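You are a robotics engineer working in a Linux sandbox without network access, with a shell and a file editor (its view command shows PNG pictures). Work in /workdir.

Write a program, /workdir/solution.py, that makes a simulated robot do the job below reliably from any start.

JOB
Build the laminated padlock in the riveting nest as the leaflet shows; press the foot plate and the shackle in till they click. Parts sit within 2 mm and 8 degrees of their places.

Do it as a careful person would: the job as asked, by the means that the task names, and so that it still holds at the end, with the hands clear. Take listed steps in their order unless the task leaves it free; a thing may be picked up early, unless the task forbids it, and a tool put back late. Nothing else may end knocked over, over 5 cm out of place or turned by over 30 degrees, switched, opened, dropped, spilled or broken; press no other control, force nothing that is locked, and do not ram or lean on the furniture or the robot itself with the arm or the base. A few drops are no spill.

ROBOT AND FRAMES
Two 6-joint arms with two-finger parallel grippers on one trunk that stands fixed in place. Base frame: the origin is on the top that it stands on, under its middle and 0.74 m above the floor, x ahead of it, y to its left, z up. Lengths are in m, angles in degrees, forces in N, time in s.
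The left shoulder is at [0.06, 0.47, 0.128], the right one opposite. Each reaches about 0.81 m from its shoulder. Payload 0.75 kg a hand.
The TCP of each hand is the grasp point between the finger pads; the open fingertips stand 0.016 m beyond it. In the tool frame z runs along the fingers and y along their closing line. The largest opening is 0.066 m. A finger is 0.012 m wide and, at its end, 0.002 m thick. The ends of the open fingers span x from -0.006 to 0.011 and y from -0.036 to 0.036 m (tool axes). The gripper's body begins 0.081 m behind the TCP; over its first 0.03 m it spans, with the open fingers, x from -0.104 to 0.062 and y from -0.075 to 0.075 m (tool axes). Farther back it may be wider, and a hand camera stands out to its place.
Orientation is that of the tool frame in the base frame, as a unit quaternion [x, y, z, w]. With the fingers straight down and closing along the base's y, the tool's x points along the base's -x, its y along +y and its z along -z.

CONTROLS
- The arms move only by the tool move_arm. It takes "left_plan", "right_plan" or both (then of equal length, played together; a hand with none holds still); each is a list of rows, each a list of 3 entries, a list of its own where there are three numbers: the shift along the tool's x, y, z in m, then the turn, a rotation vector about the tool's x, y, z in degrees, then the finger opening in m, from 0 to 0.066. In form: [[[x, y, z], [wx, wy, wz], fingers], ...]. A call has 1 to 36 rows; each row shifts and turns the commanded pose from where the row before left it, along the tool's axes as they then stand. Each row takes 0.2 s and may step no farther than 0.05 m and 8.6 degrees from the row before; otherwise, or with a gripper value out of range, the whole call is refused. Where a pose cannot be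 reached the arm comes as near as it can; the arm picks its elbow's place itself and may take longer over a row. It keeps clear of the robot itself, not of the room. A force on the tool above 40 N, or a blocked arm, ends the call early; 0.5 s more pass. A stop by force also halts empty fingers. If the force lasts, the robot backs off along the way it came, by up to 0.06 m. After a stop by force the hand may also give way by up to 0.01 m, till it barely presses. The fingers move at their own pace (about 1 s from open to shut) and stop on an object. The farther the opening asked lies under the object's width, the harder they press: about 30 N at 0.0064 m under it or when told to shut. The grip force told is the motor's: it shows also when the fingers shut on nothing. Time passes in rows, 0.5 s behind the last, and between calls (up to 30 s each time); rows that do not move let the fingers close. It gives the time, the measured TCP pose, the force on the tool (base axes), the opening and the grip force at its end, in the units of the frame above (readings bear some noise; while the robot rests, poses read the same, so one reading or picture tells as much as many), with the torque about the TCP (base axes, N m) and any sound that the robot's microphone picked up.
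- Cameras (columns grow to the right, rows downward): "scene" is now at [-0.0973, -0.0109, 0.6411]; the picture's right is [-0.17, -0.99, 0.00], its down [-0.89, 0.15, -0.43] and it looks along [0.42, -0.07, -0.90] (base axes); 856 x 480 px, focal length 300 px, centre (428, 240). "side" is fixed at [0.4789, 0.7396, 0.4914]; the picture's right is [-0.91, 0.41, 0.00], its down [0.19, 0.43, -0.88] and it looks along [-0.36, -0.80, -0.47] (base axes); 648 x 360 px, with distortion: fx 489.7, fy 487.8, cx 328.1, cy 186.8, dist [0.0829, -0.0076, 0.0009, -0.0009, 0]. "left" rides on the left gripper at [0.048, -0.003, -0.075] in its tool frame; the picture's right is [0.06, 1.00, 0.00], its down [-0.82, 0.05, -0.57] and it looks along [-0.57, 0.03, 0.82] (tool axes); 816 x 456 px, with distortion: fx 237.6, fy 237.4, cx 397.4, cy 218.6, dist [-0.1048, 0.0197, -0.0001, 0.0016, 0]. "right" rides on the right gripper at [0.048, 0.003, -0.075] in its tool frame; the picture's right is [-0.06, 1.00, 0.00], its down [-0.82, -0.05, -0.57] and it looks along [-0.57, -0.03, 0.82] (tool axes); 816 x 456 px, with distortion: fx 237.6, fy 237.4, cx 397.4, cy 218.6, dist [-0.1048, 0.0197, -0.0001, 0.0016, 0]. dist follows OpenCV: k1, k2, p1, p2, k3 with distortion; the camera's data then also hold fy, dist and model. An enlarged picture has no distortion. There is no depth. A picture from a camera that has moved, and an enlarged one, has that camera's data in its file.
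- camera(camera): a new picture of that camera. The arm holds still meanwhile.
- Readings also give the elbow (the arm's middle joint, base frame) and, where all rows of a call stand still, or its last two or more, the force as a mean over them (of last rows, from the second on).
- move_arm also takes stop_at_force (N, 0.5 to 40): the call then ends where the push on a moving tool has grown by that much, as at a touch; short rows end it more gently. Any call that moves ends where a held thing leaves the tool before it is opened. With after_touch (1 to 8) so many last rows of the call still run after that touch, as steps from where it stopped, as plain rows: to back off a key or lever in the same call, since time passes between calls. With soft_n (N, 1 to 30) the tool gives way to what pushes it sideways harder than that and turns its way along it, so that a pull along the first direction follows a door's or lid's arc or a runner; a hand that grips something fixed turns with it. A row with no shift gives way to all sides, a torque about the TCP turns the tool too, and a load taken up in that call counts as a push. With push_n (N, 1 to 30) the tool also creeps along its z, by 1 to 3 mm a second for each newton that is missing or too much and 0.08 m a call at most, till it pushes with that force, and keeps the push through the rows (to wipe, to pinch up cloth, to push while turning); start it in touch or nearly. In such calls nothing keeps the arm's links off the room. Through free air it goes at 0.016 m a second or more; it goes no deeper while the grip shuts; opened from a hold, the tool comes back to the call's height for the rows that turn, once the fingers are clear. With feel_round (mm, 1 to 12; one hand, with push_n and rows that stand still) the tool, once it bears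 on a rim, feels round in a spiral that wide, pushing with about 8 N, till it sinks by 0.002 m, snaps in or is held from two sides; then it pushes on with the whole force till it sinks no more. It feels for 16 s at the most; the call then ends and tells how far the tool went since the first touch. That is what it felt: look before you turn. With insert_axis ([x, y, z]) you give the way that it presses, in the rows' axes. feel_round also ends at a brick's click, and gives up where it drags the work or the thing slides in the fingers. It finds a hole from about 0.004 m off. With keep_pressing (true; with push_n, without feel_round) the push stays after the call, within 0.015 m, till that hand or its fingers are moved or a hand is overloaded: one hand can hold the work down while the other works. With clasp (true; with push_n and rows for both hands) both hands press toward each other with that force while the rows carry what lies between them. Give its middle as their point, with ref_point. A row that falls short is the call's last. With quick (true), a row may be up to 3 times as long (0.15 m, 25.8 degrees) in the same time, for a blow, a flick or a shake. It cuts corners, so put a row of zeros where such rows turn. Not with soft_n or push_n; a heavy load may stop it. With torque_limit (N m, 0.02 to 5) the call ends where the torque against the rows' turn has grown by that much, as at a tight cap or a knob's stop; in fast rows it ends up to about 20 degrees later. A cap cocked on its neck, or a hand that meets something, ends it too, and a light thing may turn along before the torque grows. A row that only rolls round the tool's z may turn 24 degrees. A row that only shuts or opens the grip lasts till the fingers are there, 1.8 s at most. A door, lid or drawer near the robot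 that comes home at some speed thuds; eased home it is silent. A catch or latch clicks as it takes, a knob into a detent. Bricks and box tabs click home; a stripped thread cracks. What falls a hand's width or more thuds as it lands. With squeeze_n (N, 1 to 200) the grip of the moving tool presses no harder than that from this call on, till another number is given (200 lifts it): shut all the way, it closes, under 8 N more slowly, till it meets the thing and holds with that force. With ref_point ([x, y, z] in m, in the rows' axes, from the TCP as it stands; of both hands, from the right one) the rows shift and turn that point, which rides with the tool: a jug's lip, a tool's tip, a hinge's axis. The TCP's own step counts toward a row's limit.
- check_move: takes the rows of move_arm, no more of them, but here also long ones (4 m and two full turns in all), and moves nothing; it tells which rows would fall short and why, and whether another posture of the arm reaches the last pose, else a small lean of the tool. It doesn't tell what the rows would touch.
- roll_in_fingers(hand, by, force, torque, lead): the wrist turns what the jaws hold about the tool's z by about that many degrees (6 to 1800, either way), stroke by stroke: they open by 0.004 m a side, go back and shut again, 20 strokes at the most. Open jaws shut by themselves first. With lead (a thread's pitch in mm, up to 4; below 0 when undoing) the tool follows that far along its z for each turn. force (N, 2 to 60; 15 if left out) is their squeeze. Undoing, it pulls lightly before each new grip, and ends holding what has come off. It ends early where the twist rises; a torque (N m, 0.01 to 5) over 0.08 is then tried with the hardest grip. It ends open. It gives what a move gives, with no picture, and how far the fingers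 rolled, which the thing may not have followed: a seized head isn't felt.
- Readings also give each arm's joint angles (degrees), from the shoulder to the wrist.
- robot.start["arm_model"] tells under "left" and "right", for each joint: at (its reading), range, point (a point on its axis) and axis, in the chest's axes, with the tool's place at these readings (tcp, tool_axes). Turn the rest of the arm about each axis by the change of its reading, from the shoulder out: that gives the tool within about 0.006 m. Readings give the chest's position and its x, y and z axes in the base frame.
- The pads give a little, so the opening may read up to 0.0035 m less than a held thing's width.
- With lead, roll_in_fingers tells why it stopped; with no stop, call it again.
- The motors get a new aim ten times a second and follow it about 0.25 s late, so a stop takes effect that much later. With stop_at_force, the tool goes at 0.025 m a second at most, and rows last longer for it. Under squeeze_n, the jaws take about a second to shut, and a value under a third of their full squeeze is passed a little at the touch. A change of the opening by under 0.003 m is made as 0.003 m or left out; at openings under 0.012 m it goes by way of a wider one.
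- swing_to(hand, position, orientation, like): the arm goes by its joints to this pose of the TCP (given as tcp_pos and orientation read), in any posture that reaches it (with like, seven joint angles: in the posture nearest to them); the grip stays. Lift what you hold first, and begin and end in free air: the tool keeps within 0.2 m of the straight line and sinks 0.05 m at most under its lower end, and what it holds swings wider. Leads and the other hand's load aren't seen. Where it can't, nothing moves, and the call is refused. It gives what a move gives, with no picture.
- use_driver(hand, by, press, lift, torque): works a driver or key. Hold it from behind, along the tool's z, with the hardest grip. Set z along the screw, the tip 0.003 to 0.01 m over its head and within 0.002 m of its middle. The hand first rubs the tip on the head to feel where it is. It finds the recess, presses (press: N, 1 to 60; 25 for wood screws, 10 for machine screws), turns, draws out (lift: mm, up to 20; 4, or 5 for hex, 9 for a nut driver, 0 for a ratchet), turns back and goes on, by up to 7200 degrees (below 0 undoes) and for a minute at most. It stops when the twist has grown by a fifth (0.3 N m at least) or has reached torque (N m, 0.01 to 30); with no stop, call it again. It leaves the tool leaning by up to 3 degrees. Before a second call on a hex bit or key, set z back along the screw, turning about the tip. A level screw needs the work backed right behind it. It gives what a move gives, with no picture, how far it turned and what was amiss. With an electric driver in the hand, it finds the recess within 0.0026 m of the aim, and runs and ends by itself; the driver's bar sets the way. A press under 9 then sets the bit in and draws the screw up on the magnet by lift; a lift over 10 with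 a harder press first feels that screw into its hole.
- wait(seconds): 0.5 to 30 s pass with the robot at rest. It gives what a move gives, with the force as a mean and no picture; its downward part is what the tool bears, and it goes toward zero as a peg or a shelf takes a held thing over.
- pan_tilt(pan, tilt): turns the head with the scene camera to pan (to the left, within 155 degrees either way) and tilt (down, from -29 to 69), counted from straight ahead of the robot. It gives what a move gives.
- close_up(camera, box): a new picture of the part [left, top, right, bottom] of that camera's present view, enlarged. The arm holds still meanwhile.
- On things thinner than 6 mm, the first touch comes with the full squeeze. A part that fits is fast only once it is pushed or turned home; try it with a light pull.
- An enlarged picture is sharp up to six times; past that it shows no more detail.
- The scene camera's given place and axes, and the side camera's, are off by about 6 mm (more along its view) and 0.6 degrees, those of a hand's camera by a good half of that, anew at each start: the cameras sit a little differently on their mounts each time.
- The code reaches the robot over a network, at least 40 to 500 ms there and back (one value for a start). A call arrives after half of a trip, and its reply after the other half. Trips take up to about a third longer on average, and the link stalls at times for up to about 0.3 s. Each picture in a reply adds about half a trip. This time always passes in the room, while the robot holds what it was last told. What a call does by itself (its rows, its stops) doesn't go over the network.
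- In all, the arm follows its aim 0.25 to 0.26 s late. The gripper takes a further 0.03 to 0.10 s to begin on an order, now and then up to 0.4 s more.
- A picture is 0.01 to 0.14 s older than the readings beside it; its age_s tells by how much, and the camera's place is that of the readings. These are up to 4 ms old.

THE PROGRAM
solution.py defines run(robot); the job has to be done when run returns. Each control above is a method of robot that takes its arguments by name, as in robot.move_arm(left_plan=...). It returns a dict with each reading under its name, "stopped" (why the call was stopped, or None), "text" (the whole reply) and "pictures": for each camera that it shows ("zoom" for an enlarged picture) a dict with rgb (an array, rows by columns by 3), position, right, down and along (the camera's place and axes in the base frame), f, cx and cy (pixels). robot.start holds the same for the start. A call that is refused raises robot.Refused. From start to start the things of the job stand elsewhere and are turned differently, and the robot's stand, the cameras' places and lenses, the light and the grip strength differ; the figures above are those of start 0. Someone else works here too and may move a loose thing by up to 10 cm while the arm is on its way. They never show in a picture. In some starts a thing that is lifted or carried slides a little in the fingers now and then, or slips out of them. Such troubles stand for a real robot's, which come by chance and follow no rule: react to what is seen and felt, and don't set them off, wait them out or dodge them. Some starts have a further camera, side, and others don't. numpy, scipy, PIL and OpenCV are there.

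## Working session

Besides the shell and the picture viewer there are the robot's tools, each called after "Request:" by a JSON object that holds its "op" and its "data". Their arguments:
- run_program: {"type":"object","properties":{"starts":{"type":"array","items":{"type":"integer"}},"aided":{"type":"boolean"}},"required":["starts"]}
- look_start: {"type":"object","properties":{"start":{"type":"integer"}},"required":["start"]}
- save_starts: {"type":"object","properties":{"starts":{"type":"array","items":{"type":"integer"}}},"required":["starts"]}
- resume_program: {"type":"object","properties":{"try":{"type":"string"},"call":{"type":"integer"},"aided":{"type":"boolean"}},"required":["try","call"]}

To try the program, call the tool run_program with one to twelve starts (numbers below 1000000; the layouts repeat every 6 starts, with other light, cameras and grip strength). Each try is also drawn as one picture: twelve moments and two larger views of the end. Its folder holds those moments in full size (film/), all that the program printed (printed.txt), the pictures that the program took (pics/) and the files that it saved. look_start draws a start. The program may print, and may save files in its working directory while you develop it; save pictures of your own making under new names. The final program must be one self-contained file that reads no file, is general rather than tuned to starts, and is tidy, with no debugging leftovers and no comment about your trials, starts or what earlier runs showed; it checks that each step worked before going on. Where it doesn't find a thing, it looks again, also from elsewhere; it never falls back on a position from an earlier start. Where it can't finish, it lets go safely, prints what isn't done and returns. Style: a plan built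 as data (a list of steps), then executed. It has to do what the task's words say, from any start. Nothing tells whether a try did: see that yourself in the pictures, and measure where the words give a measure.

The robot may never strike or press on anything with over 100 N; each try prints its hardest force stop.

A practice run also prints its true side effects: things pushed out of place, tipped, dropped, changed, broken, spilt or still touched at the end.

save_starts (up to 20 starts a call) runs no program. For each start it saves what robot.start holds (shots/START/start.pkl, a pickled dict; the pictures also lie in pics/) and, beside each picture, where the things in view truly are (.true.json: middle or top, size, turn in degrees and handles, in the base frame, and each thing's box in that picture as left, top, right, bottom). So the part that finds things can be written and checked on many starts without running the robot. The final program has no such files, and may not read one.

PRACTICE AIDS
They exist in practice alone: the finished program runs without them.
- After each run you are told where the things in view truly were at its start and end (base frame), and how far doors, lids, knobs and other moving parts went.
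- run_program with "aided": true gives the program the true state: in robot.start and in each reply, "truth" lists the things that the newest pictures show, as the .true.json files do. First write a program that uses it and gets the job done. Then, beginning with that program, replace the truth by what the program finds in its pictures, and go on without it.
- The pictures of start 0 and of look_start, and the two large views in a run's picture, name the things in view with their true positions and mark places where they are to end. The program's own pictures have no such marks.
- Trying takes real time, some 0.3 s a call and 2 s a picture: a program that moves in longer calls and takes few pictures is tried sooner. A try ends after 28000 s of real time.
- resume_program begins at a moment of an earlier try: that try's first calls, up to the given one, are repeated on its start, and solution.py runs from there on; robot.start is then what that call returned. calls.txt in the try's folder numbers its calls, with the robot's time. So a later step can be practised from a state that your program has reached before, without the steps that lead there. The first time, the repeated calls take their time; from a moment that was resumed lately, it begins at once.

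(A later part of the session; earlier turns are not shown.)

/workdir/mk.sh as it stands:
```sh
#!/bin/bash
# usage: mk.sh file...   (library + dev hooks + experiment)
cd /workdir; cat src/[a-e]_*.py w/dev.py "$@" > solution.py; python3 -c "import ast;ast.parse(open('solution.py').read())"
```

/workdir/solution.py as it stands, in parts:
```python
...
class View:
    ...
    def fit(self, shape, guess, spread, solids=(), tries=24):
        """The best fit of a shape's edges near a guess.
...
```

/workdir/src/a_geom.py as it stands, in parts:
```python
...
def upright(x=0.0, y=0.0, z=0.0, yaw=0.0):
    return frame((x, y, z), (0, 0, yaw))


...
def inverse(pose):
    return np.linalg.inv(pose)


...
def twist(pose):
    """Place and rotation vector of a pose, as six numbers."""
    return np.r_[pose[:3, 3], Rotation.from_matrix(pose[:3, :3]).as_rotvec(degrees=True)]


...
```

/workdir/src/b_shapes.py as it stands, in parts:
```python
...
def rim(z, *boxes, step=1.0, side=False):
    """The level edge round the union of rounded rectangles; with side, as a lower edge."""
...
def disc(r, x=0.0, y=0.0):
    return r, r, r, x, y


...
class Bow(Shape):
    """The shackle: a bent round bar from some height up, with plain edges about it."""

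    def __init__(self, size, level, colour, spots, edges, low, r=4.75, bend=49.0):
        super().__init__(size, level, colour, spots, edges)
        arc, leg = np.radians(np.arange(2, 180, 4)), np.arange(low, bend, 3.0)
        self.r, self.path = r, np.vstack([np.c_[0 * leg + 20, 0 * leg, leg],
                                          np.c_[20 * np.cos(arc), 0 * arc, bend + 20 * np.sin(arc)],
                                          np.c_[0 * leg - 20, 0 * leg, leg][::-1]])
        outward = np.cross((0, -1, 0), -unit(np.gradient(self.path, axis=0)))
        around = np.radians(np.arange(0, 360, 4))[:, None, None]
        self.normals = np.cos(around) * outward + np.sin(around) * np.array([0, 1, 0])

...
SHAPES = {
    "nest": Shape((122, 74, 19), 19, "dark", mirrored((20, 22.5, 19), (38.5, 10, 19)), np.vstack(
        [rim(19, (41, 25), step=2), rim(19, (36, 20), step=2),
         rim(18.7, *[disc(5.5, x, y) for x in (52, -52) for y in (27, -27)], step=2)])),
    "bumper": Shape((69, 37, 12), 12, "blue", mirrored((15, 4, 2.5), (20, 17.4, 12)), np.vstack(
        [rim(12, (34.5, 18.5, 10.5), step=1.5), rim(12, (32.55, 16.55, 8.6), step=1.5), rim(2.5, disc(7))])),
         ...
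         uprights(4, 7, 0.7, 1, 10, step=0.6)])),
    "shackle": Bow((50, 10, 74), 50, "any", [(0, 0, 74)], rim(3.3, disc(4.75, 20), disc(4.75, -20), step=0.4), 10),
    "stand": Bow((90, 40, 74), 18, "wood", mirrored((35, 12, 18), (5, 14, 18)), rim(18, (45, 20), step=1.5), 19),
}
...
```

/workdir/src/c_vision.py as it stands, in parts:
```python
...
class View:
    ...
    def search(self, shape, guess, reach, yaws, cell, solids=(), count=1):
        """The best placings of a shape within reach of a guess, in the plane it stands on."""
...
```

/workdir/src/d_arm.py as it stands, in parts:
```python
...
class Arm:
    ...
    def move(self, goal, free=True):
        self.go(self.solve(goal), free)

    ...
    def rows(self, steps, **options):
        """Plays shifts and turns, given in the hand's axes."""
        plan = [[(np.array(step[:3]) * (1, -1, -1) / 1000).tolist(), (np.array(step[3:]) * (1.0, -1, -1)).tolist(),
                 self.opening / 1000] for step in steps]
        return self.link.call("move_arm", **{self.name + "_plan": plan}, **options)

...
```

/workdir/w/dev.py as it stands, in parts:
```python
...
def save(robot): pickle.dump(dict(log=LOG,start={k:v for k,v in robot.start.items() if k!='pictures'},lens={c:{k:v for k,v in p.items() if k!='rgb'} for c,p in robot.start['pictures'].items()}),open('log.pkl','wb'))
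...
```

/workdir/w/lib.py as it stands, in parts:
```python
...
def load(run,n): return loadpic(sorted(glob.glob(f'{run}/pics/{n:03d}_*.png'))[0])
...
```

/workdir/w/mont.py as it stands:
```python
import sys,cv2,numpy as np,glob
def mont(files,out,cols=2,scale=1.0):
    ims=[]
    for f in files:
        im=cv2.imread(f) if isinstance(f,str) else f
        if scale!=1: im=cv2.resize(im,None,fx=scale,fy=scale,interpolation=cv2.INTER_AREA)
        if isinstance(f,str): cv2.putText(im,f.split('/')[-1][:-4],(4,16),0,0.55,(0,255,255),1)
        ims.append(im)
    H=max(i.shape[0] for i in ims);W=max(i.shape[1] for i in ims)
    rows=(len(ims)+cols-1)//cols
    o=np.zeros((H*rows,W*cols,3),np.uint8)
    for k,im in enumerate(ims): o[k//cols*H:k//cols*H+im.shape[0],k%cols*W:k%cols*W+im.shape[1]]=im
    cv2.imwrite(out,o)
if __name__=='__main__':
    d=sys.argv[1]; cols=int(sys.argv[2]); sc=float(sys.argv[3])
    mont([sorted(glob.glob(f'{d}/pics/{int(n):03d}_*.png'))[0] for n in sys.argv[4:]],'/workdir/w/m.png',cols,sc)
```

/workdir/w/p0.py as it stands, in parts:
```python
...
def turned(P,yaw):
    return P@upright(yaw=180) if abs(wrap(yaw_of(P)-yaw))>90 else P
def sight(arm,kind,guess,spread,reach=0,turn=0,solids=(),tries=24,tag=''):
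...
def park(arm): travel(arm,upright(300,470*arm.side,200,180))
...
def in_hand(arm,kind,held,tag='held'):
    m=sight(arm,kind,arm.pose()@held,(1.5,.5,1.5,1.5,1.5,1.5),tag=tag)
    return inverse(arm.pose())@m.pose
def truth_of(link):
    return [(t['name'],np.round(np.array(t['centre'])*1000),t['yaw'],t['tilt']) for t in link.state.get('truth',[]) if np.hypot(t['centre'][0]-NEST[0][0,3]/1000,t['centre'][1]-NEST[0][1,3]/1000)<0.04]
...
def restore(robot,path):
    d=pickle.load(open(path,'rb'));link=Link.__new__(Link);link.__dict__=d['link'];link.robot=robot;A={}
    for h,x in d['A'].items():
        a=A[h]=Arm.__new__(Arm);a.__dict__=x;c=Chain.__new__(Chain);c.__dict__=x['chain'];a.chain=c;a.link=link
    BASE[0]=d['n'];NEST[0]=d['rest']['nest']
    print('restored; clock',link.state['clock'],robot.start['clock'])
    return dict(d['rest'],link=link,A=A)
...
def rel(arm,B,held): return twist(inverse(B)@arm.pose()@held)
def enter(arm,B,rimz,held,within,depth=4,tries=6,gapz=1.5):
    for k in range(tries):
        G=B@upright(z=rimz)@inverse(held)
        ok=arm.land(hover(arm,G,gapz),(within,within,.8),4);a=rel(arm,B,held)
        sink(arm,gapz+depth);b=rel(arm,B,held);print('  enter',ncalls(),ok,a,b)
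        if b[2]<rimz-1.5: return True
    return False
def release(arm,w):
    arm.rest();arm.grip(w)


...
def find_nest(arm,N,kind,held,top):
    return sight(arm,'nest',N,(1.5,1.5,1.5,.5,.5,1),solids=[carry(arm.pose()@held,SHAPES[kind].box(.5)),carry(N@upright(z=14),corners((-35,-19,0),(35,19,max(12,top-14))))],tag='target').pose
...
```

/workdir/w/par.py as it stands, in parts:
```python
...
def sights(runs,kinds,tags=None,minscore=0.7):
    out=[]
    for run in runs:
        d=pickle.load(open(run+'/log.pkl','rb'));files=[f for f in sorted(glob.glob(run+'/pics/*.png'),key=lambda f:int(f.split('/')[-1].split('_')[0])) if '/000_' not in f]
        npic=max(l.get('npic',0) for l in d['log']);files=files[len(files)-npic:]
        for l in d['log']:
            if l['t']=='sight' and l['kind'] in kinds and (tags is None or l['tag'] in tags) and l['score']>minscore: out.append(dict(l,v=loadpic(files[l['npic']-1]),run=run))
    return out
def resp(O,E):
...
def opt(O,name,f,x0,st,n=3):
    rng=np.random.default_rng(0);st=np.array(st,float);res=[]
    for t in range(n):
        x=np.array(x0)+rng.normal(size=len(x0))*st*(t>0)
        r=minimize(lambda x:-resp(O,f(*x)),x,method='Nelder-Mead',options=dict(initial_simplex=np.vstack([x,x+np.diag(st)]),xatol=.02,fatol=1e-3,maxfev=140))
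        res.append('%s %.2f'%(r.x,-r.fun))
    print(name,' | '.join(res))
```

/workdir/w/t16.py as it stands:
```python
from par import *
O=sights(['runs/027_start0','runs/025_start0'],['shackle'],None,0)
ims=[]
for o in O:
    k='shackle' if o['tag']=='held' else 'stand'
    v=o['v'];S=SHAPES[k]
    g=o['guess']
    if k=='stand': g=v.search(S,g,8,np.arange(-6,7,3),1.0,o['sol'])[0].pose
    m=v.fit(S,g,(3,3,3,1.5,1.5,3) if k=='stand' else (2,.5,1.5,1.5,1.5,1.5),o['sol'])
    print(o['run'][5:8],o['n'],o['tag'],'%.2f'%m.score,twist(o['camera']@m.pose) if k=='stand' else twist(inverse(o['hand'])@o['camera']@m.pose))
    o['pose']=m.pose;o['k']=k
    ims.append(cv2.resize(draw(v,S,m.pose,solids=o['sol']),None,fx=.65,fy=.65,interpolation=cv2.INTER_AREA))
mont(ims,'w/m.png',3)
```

View /workdir/w/m.png

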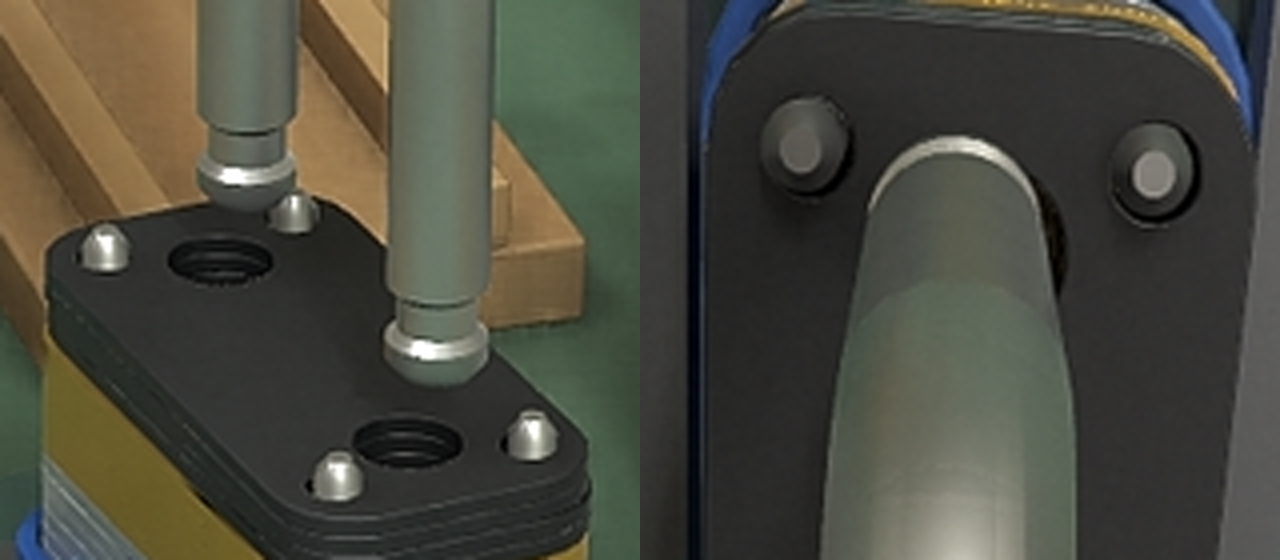

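```bash
cd /workdir && python3 w/t16.py
```

```text
027 89 yawed 0.58 [ 23.95 145.4    3.49   0.89   0.22  76.92]
027 91 yawed 0.60 [ 24.28 144.77   4.12  -0.25  -0.33  76.87]
027 93 far 0.38 [ 19.81 137.38   8.17   1.13   1.47  75.18]
027 95 near 0.34 [ 20.56 136.84   7.28   0.72   1.54  76.25]
027 105 held 0.95 [  3.04   0.46 -62.55   0.4    0.66  -0.15]
027 107 held 0.93 [  3.02   0.42 -62.47   0.35   0.75  -0.11]
025 166 far 0.36 [ 19.41 137.42   8.02   1.32   1.22  73.81]
025 168 near 0.37 [ 20.45 136.82   9.7    0.81   1.35  75.55]
025 180 held 0.95 [  3.59  -0.36 -62.56  -0.28   0.53  -0.29]
```

View /workdir/w/m.png

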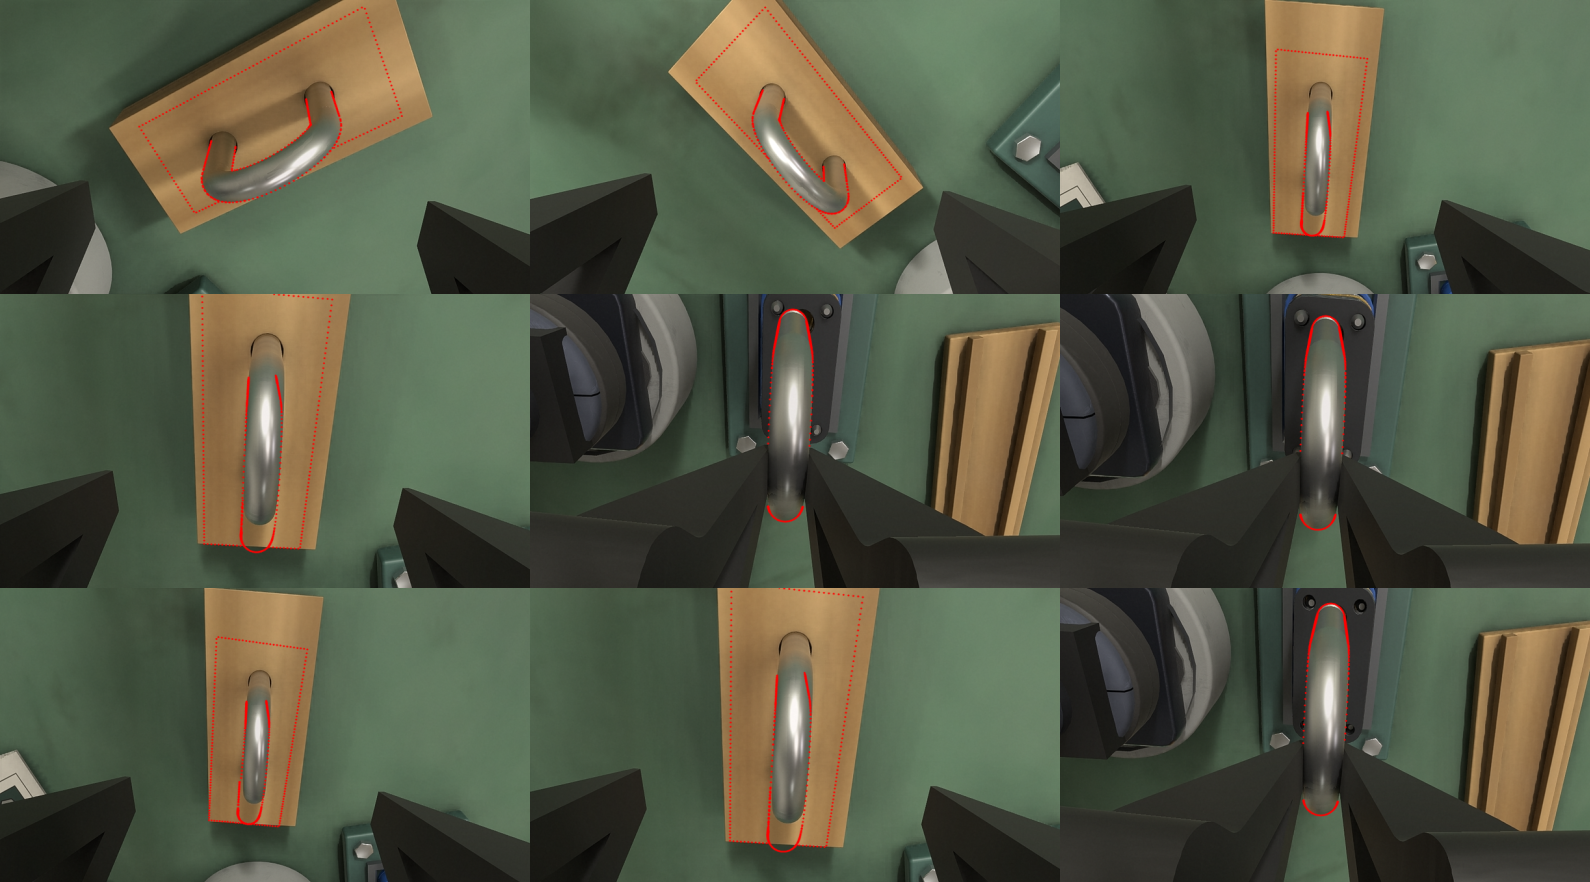

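```bash
cd /workdir && cat > w/t16.py <<'E'
from par import *
import pickle
O=sights(['runs/027_start0','runs/025_start0'],['shackle'],None,0)
d=pickle.load(open('shots/0/start.pkl','rb')) if 0 else None
for f in glob.glob('shots/0/pics/*scene.true.json')+glob.glob('shots/0/*scene.true.json'):
    for t in json.load(open(f)) if isinstance(json.load(open(f)),list) else json.load(open(f))['things']:
        if 'shackle' in t['name'] and 'plate' not in t['name']: print(t)
Y=[o for o in O if o['tag']=='yawed']
for r in (4.6,4.75,4.9):
  for bend in (49,):
    S=Bow((50,10,74),50,'any',[(0,0,74)],rim(18,disc(5.2,20),disc(5.2,-20)),19,r,bend)
    print(r,bend,[('%.2f'%m.score,twist(o['camera']@m.pose)) for o in Y for m in [o['v'].fit(S,o['pose'],(2,2,2,.5,.5,2),o['sol'],12)]])
S=Bow((50,10,74),50,'any',[(0,0,74)],rim(18,disc(5.2,20),disc(5.2,-20)),19)
for o in Y: o['pose']=o['v'].fit(S,o['pose'],(2,2,2,.5,.5,2),o['sol'],12).pose
for z in(16,18,20,22):
  best=sorted([(resp(Y,rim(z,(a,b),step=1.5)),a,b) for a in np.arange(48,60,.5) for b in np.arange(21,28,.5)])[-1];print(z,best)
opt(Y,'stand',lambda a,b,z,x,y:rim(z,(a,b,0,x,y),step=1.5),[55,24,18,0,0],[.5,.5,.5,.3,.3])
E
python3 w/t16.py
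```

```text
{'name': 'padlock shackle', 'centre': [0.025, 0.144, 0.043], 'size': [0.051, 0.01, 0.074], 'yaw': 77.0, 'tilt': 0, 'foot_top_z': [0.006, 0.08], 'box': [323, 326, 354, 336]}
4.6 49 [('0.77', array([ 23.74, 145.41,   4.29,   0.68,   0.27,  77.14])), ('0.81', array([ 24.46, 144.82,   5.1 ,  -0.26,  -0.15,  76.71]))]
4.75 49 [('0.85', array([ 23.98, 145.35,   3.45,   0.83,   0.25,  76.94])), ('0.88', array([ 24.12, 144.69,   4.06,  -0.23,  -0.18,  76.91]))]
4.9 49 [('0.73', array([ 24.4 , 145.05,   2.15,   0.87,   0.23,  76.79])), ('0.79', array([ 23.77, 144.56,   3.  ,  -0.19,  -0.17,  76.99]))]
16 (np.float32(1.0083058), np.float64(56.5), np.float64(24.5))
18 (np.float32(1.115272), np.float64(55.5), np.float64(25.0))
20 (np.float32(1.4401693), np.float64(55.0), np.float64(25.0))
22 (np.float32(0.9298691), np.float64(54.0), np.float64(24.0))
stand [54.92 24.93 19.49  0.02  0.06] 1.64 | [54.91 24.93 19.51  0.02  0.06] 1.64 | [55.51 24.69 17.51 -0.39  0.07] 1.19
```

```bash
cd /workdir && sed -i 's/bend=49.0/bend=47.5/; s/Bow((90, 40, 74), 18, "wood", mirrored((35, 12, 18), (5, 14, 18)), rim(18, (45, 20), step=1.5), 19)/Bow((110, 50, 72), 18, "wood", mirrored((42, 15, 18), (5, 18, 18)), rim(18, (55, 25), step=1.5), 19)/; s/Bow((50, 10, 74), 50, "any", \[(0, 0, 74)\]/Bow((50, 10, 72), 50, "any", [(0, 0, 72)]/' src/b_shapes.py && cat > w/t16.py <<'E'
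from par import *
O=sights(['runs/027_start0','runs/025_start0'],['shackle'],None,0)
for o in O:
    k='shackle' if o['tag']=='held' else 'stand'
    v=o['v'];S=SHAPES[k]
    g=o['guess']
    if k=='stand': g=v.search(S,g,8,np.arange(-6,7,3),1.0,o['sol'])[0].pose
    m=v.fit(S,g,(3,3,3,1.5,1.5,3) if k=='stand' else (2,.5,1.5,1.5,1.5,1.5),o['sol'])
    print(o['run'][5:8],o['n'],o['tag'],'%.2f'%m.score,twist(o['camera']@m.pose) if k=='stand' else twist(inverse(o['hand'])@o['camera']@m.pose))
E
time python3 w/t16.py
```

```text
027 89 yawed 0.91 [ 23.95 145.41   4.81   1.     0.23  77.05]
027 91 yawed 0.93 [ 23.94 144.6    5.14  -0.22  -0.16  77.02]
027 93 far 0.95 [ 23.7  144.87   5.01   0.36  -0.09  76.95]
027 95 near 0.42 [ 22.26 136.57   5.15  -0.01   0.11  77.03]
027 105 held 0.96 [  3.2    0.46 -61.28   0.41   0.33  -0.16]
027 107 held 0.95 [  3.18   0.42 -61.19   0.36   0.43  -0.12]
025 166 far 0.94 [ 23.86 144.95   4.99   0.28  -0.22  76.96]
025 168 near 0.44 [ 22.77 136.1    6.18  -2.07  -1.59  77.03]
025 180 held 0.96 [  3.75  -0.35 -61.28  -0.28   0.21  -0.29]
real	0m6.897s
user	0m7.238s
sys	0m0.141s
```

```bash
cd /workdir && grep -l "snap\|foot" w/e1[3-8].py; cat runs/020_start0/solution.py | sed -n '/^def run/,$p'; cut -c1-220 runs/020_start0/printed.txt | tail -22; cat runs/018_start0/solution.py | sed -n '/^def run/,$p'
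```

```text
w/e14.py
w/e15.py
w/e17.py
def run(robot):
    W=restore(robot,'/workdir/runs/018_start0/state_bumper.pkl');A=W['A']
    try:
        arm,P=take(W,'foot plate');N=turned(W['nest'],90*arm.side)
        D=upright(0,0,22,-68.2)
        arm.move(N@upright(z=40)@D)
        B=level(sight(arm,'bumper',N@upright(z=14),(2,2,2,1,1,1),4,0,tag='target').pose)
        held=pick(arm,'foot plate',P,D,58.2)
        travel(arm,B@D);arm.move(B@upright(z=30)@D)
        held=in_hand(arm,'foot plate',held)
        enter(arm,B,12,held,.4)
        arm.move(B@upright(z=2)@inverse(held),False);print(rel(arm,B,held))
        for n in(8,16,25):
            r=arm.rows([np.zeros(6)]*5,push_n=n);print(n,rel(arm,B,held),r['text'][:700])
            if W['link'].clicks: break
        release(arm,66)
        arm.move(B@upright(z=50)@D);arm.move(B@upright(z=45))
        F=sight(arm,'foot plate',B@upright(z=2),(2,2,3,1,1,1),3,0,tag='placed').pose
        print(truth_of(W['link']))
        keep(W,'foot')
        z=19
        for i in range(2):
            arm,P=take(W,'bore plate');N=turned(W['nest'],90*arm.side)
            if i==0:
                travel(arm,N);arm.move(N@upright(z=60))
                F=level(sight(arm,'foot plate',N@upright(z=16),(2,2,3,1,1,1),3,0,tag='target').pose)
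            held=pick(arm,'bore plate',P)
            travel(arm,F);arm.move(F@upright(z=62))
            held=in_hand(arm,'bore plate',held);print('held',twist(held))
            enter(arm,F,43,held,.6,5)
            for zz in(25,11):
                arm.move(F@upright(z=zz)@inverse(held),False);print(zz,rel(arm,F,held))
            release(arm,50)
            arm.move(F@upright(z=50));arm.grip(66)
            sight(arm,'bore plate',F@upright(z=3+4*i),(1,1,4,2,2,1),tag='placed')
            print(truth_of(W['link']))
        keep(W,'bore2')
    finally: save(robot)
  File "solution.py", line 588, in go
    _go(self,angles,free)
    ~~~^^^^^^^^^^^^^^^^^^
  File "solution.py", line 531, in go
    stopped = self.swing(self.aim_for(angles, sense))
  File "solution.py", line 523, in swing
    return self.link.call("swing_to", hand=self.name, position=(tool[:3, 3] / 1000).tolist(),
           ~~~~~~~~~~~~~~^^^^^^^^^^^^^^^^^^^^^^^^^^^^^^^^^^^^^^^^^^^^^^^^^^^^^^^^^^^^^^^^^^^^
                          orientation=Rotation.from_matrix(tool[:3, :3]).as_quat().tolist(),
                          ^^^^^^^^^^^^^^^^^^^^^^^^^^^^^^^^^^^^^^^^^^^^^^^^^^^^^^^^^^^^^^^^^^
                          like=np.insert(aim, 2, 0).tolist())["stopped"]
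                          ^^^^^^^^^^^^^^^^^^^^^^^^^^^^^^^^^^^
  File "solution.py", line 578, in call
    r=_call(self,control,**kw)
  File "solution.py", line 392, in call
    reply = getattr(self.robot, control)(**arguments)
           ~~~~~~~~~~~~^^
Refused: it found no way there; nothing moved
def run(robot):
    W=setup(robot);A=W['A']
    try:
        for a in A.values(): park(a)
        for h in('right','left'):
            calibrate(A[h],W['nest'])
            if h=='right': park(A[h])
        keep(W,'cal')
        arm,P=take(W,'bumper');N=turned(W['nest'],90*arm.side)
        arm.move(N@upright(z=32))
        N=sight(arm,'nest',N,(2,2,2,1,1,1),4,0,tag='target').pose
        held=pick(arm,'bumper',P,squeeze=15)
        travel(arm,N);arm.move(N@upright(z=45))
        held=in_hand(arm,'bumper',held);print('held',twist(held))
        G=N@upright(z=19)@inverse(held)
        print('land',arm.land(G,(.5,.5,.7)),twist(inverse(G)@arm.pose()))
        held=in_hand(arm,'bumper',held)
        for z in(16,14,12,10,8):
            arm.move(N@upright(z=z)@inverse(held),False);print(z,twist(inverse(N)@arm.pose()@held))
        held=in_hand(arm,'bumper',held)
        arm.rest();arm.grip(50);arm.grip(66)
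        arm.move(N@upright(z=32))
        m=sight(arm,'bumper',N@upright(z=13),(2,2,3,1,1,1),4,0,tag='placed')
        print(truth_of(W['link']))
        keep(W,'bumper')
    finally: save(robot)
```

```bash
cd /workdir && cut -c1-420 runs/020_start0/printed.txt | sed -n 1,32p; cat > w/e23.py <<'E'
def run(robot):
    W=restore(robot,'/workdir/runs/027_start0/state_shhold.pkl');A=W['A'];arm=A['left'];N=turned(W['nest'],90)
    try:
        held=in_hand(arm,'shackle',upright(3,0,-61.3));print(twist(held))
        F=find_nest(arm,N,'shackle',held,56.5)
        enter(arm,F,56.5,held,.6,6)
        for z in(46,40,36):
            arm.move(F@upright(z=z)@inverse(held),False);print(z,rel(arm,F,held),arm.link.state['left_ft_force'])
        held=in_hand(arm,'shackle',held);print(twist(held))
        for n in(8,16,25):
            r=arm.rows([np.zeros(6)]*5,push_n=n);print(n,rel(arm,F,held),arm.link.state['left_ft_force'],r.get('heard'))
            if r.get('heard'): break
        held=in_hand(arm,'shackle',held);print(twist(held),rel(arm,F,held))
        release(arm,66);arm.move(F@upright(z=130))
        sight(arm,'shackle',F@upright(z=36.5),(1,1,4,2,2,1),tag='placed')
        print(truth_of(W['link']))
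        park(arm)
    finally: save(robot)
E
./mk.sh w/p0.py w/p1.py w/e23.py
```

```text
restored; clock 69.9 70.2
  2 target bumper 0.94 [ 0.29 -0.15  0.42  0.45  0.02 -0.06]
  5 far foot plate 0.90 [-0.45  3.22 -1.33  0.47  0.28 -0.25]
  7 near foot plate 0.87 [ 0.64  0.09 -0.79  0.38  0.22  0.23]
  landed True [-0.05  0.04  0.27 -0.19 -0.11 -0.02]
  gripped 57.3 30.0 [-0.06  0.04  0.07 -0.19 -0.11 -0.03]
  16 held foot plate 0.84 [-0.07  0.01 -0.22  0.5   0.46  0.19]
  enter 23 True [-0.13 -0.04 13.58 -0.14  0.4  -0.1 ] [ 1.45  0.07  7.73 -0.09 -0.29 -0.13]
[ 0.08 -0.04  3.59  0.03 -0.27 -0.06]
8 [-0.68 -0.22  3.19 -0.01 -0.04  0.06] clock: 100.2
left_tcp_pos: [0.0973, 0.0043, 0.0587]
left_orientation: [0.969, 0.243, -0.036, -0.005]
left_ft_force: [0.5, 1.5, 11.3]
left_mean force: [0.02, 0.83, 10.04]
left_ft_torque: [0.31, -0.05, -0.05]
left_opening: 0.0573
left_grip_force: 30.0
left_joint angles: [83.7, 26.8, 0.0, 84.9, 4.4, 68.4, -69.9]
left_elbow: [0.081, 0.2831, 0.3689]
right_tcp_pos: [0.3027, -0.4646, 0.2181]
right_orientation: [0.024, 0.999, 0.03, 0.003]
right_ft_force: [7.3, -0.3, 4.0]
right_mean force: [6.8, -0.17, 3.9]
right_ft_torque: [0.02, 0.22, 0.01]
right_opening: 0.0659
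right_grip_force: 0.1
right_joint angles: [-1.5, -22.3, 0.0, 114.3, 3.4, 87.6, 1.2]
right_elbow: [0.0011, -0.4681, 0.428]
left joints allo
16 [-0.66  0.01  1.88 -0.02  0.07  0.04] clock: 102.0
left_tcp_pos: [0.0971, 0.0044, 0.0574]
left_orientation: [0.969, 0.243, -0.036, -0.004]
```

Request:
{"op": "resume_program", "data": {"try": "runs/027_start0", "call": 492, "aided": true}}

```text
start 0: the program ran to its end; ended at 614 s after 20 calls; force stops 0; side effects: none; picture: runs/028_start0/film.png
truly, at the start (base frame, m): padlock bumper middle [0.198, 0.227, 0.006], turned 78.0 degrees; bore plate middle [0.025, -0.305, 0.02], turned 175.0 degrees; bore plate middle [0.034, -0.244, 0.02], turned 170.0 degrees; bore plate middle [0.043, -0.182, 0.02], turned 173.0 degrees; bore plate middle [0.052, -0.121, 0.02], turned 169.0 degrees; latch plate middle [0.26, -0.254, 0.02], turned -167.0 degrees; latch plate middle [0.25, -0.193, 0.02], turned -172.0 degrees; latch plate middle [0.24, -0.132, 0.02], turned -169.0 degrees; shackle plate middle [0.229, -0.071, 0.02], turned -173.0 degrees; shackle plate middle [0.219, -0.01, 0.02], turned -167.0 degrees; padlock core middle [0.198, 0.064, 0.011], turned 108.0 degrees; padlock cam middle [0.106, 0.221, 0.006], turned 103.0 degrees; locking dog middle [0.159, 0.305, 0.006], turned 73.0 degrees; locking dog middle [0.028, 0.297, 0.006], turned 61.0 degrees; riveted foot plate middle [0.304, 0.237, 0.022], turned 111.0 degrees; padlock shackle middle [0.025, 0.144, 0.043], turned 77.0 degrees
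truly, at the end (base frame, m): padlock bumper middle [0.105, 0.005, 0.02], turned 90.0 degrees; bore plate middle [0.105, 0.005, 0.035], turned -90.0 degrees; bore plate middle [0.105, 0.005, 0.031], turned -90.0 degrees; bore plate middle [0.105, 0.005, 0.027], turned -90.0 degrees; bore plate middle [0.105, 0.005, 0.023], turned -90.0 degrees; latch plate middle [0.105, 0.005, 0.047], turned -90.0 degrees; latch plate middle [0.105, 0.005, 0.043], turned -90.0 degrees; latch plate middle [0.105, 0.005, 0.039], turned -90.0 degrees; shackle plate middle [0.105, 0.004, 0.055], turned -90.0 degrees; shackle plate middle [0.105, 0.004, 0.051], turned -90.0 degrees; riveted foot plate middle [0.105, 0.005, 0.038], turned 90.0 degrees; padlock shackle middle [0.105, 0.005, 0.074], turned 90.0 degrees; small thumb nut middle [0.16, -0.695, 0.006], turned 90.0 degrees; key guide middle [0.23, -0.735, 0.011], turned 86.0 degrees; small thumb nut middle [0.16, -0.755, 0.006], turned 90.0 degrees; long plate rest middle [0.24, -0.132, 0.009], turned 100.0 degrees
restored; clock 587.5 588.4
  1 held shackle 0.96 [ 0.18  0.42  0.07  0.37  0.34 -0.13]
[  3.18   0.42 -61.23   0.37   0.34  -0.13]
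  2 target nest 0.91 [-0.02  0.2  -0.67  0.    0.03 -0.05]
  enter 7 True [-0.09 -0.02 57.41 -0.01  0.37  0.01] [ 0.78  0.05 49.13  0.18 -0.61 -0.03]
46 [ 0.23 -0.12 46.22  0.02 -0.28 -0.1 ] [1.6, -16.1, 0.8]
40 [-0.2  -0.1  41.34  0.03  0.21 -0.05] [1.1, -7.5, 2.2]
36 [-1.95 -0.23 39.03 -0.04  0.46  0.07] [1.3, -2.7, 11.0]
  11 held shackle 0.88 [ 0.99 -0.04  0.22 -0.06 -0.62  0.11]
[  4.18   0.38 -61.02   0.31  -0.29  -0.02]
8 [-1.66 -0.12 38.88 -0.02  0.08  0.16] [1.3, -5.2, 10.7] None
HEARD 13 snap
16 [-2.09 -0.78 37.74 -0.1   0.48  0.12] [0.9, -1.8, 17.6] snap
  14 held shackle 0.87 [ 0.82  0.09  0.68  0.08 -0.47  0.04]
[  5.     0.46 -60.33   0.4   -0.76   0.01] [-1.26 -0.69 38.41 -0.01  0.01  0.15]
  18 placed shackle 0.88 [-0.87 -0.47  1.46  0.3  -0.    0.16]
[('padlock bumper', array([105.,   5.,  20.]), 90.0, 0), ('bore plate', array([105.,   5.,  35.]), -90.0, 0), ('bore plate', array([105.,   5.,  31.]), -90.0, 0), ('bore plate', array([105.,   5.,  27.]), -90.0, 0), ('bore plate', array([105.,   5.,  23.]), -90.0, 0), ('latch plate', array([105.,   5.,  47.]), -90.0, 0), ('latch plate', array([105.,   5.,  43.]), -90.0, 0), ('latch plate', array([105.,   5.,  39.]), -90.0, 0), ('shackle plate', array([105.,   4.,  55.]), -90.0, 0), ('shackle plate', array([105.,   4.,  51.]), -90.0, 0), ('padlock core', array([105.,   5.,  31.]), 90.0, 0), ('padlock cam', array([105.,   4.,  42.]), 90.0, 0), ('locking dog', array([105.,  -6.,  42.]), 90.0, 0), ('locking dog', array([105.,  15.,  42.]), 90.0, 0), ('riveted foot plate', array([105.,   5.,  38.]), 90.0, 0), ('padlock shackle', array([105.,   5.,  74.]), 90.0, 0)]
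```

View /workdir/runs/028_start0/film.png

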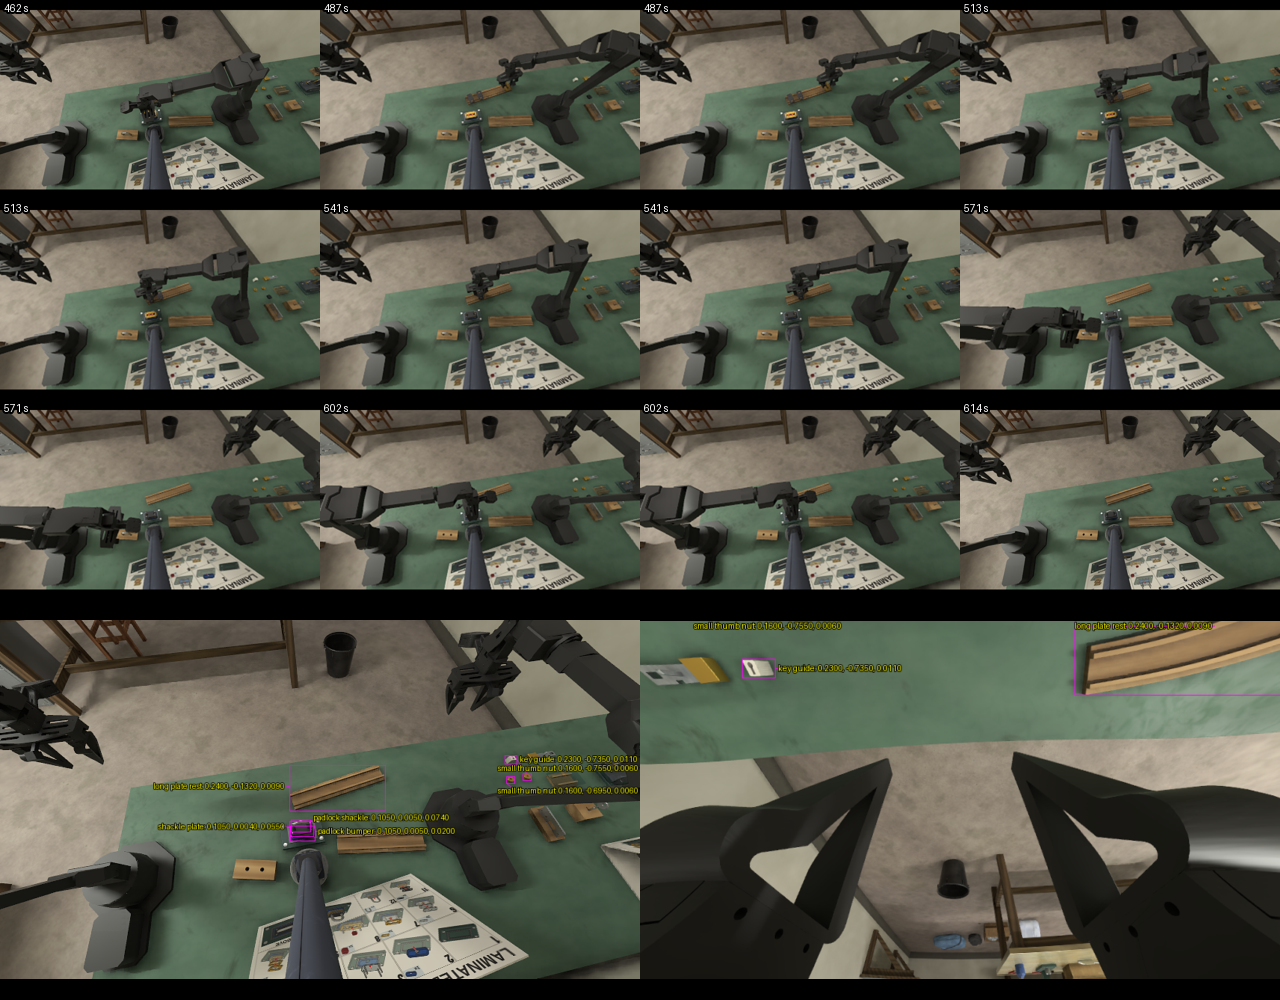

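```bash
cd /workdir
ls shots/0 shots/0/pics; python3 - <<'E'
import json,glob
for s in range(6):
    f=glob.glob(f'/workdir/shots/{s}/**/*scene.true.json',recursive=True)[0];T=json.load(open(f));T=T if isinstance(T,list) else T['things']
    print(s,' '.join('%s(%d,%d,%d)'%(t['name'].replace('padlock ','').replace(' plate','P').replace('locking ','').replace('riveted ',''),t['centre'][0]*1000,t['centre'][1]*1000,t['yaw']) for t in T))
E
```

```text
shots/0:
pics
start.pkl

shots/0/pics:
000_left.json
000_left.png
000_left.true.json
000_right.json
000_right.png
000_right.true.json
000_scene.json
000_scene.png
000_scene.true.json
000_side.json
000_side.png
000_side.true.json
0 bumper(198,227,78) boreP(25,-305,175) boreP(34,-244,170) boreP(43,-182,173) boreP(52,-121,169) latchP(260,-254,-167) latchP(250,-193,-172) latchP(240,-132,-169) shackleP(229,-71,-173) shackleP(219,-10,-167) core(198,64,108) cam(106,221,103) dog(159,305,73) dog(28,297,61) footP(304,237,111) shackle(25,144,77)
1 bumper(308,133,97) boreP(99,-313,-151) boreP(72,-258,-156) boreP(45,-202,-153) boreP(18,-146,-157) latchP(214,-290,-172) latchP(209,-228,-177) latchP(203,-166,-174) shackleP(198,-105,-178) shackleP(193,-43,-172) core(90,154,92) cam(212,156,120) dog(78,263,59) dog(193,227,75) footP(150,253,87) shackle(-2,246,111)
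2 bumper(133,219,98) boreP(64,-290,-175) boreP(62,-228,180) boreP(60,-166,-177) boreP(58,-104,179) latchP(297,-214,-168) latchP(287,-152,-173) latchP(277,-91,-170) shackleP(267,-30,-174) shackleP(257,31,-168) core(260,101,120) cam(259,230,105) dog(178,323,46) dog(258,306,121) footP(345,295,101) shackle(3,201,74)
3 bumper(82,-101,-102) boreP(325,225,-2) boreP(320,164,-7) boreP(315,102,-4) boreP(310,40,-8) latchP(72,332,0) latchP(69,270,-5) latchP(66,208,-2) shackleP(63,146,-6) shackleP(60,84,0) core(234,-131,-106) cam(272,-147,-55) dog(114,-248,-97) dog(155,-390,-50) footP(97,-315,-62) shackle(265,-286,-112)
4 bumper(178,210,103) boreP(93,-311,-143) boreP(59,-260,-148) boreP(24,-208,-145) boreP(-10,-157,-149) latchP(192,-344,162) latchP(215,-286,157) latchP(238,-228,160) shackleP(260,-171,156) shackleP(283,-113,162) core(108,180,121) cam(66,113,118) dog(49,288,70) dog(-13,369,106) footP(227,299,87) shackle(18,197,76)
5 bumper(299,78,116) boreP(14,-298,176) boreP(21,-237,171) boreP(28,-175,174) boreP(36,-114,170) latchP(290,-409,-162) latchP(274,-349,-167) latchP(258,-289,-164) shackleP(242,-229,-168) shackleP(227,-169,-162) core(-8,168,61) cam(210,226,115) dog(151,258,72) dog(-24,249,114) footP(278,182,70) shackle(47,278,96)
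```

```bash
cd /workdir && python3 - <<'E'
import sys;sys.path.insert(0,'w')
from mont import mont
import json,glob
mont([f'shots/{s}/pics/000_scene.png' for s in range(6)],'w/m.png',2,0.9)
for s in range(6):
    names={}
    for f in glob.glob(f'shots/{s}/pics/*.true.json'):
        T=json.load(open(f));T=T if isinstance(T,list) else T['things']
        for t in T: names[t['name']]=t
    print(s,[(k,t['centre'],t['size'],t['yaw']) for k,t in names.items() if not any(w in k for w in('padlock','dog','latch p','bore p','shackle p','foot p'))][:6])
E
```

```text
0 []
1 []
2 []
3 []
4 []
5 []
```

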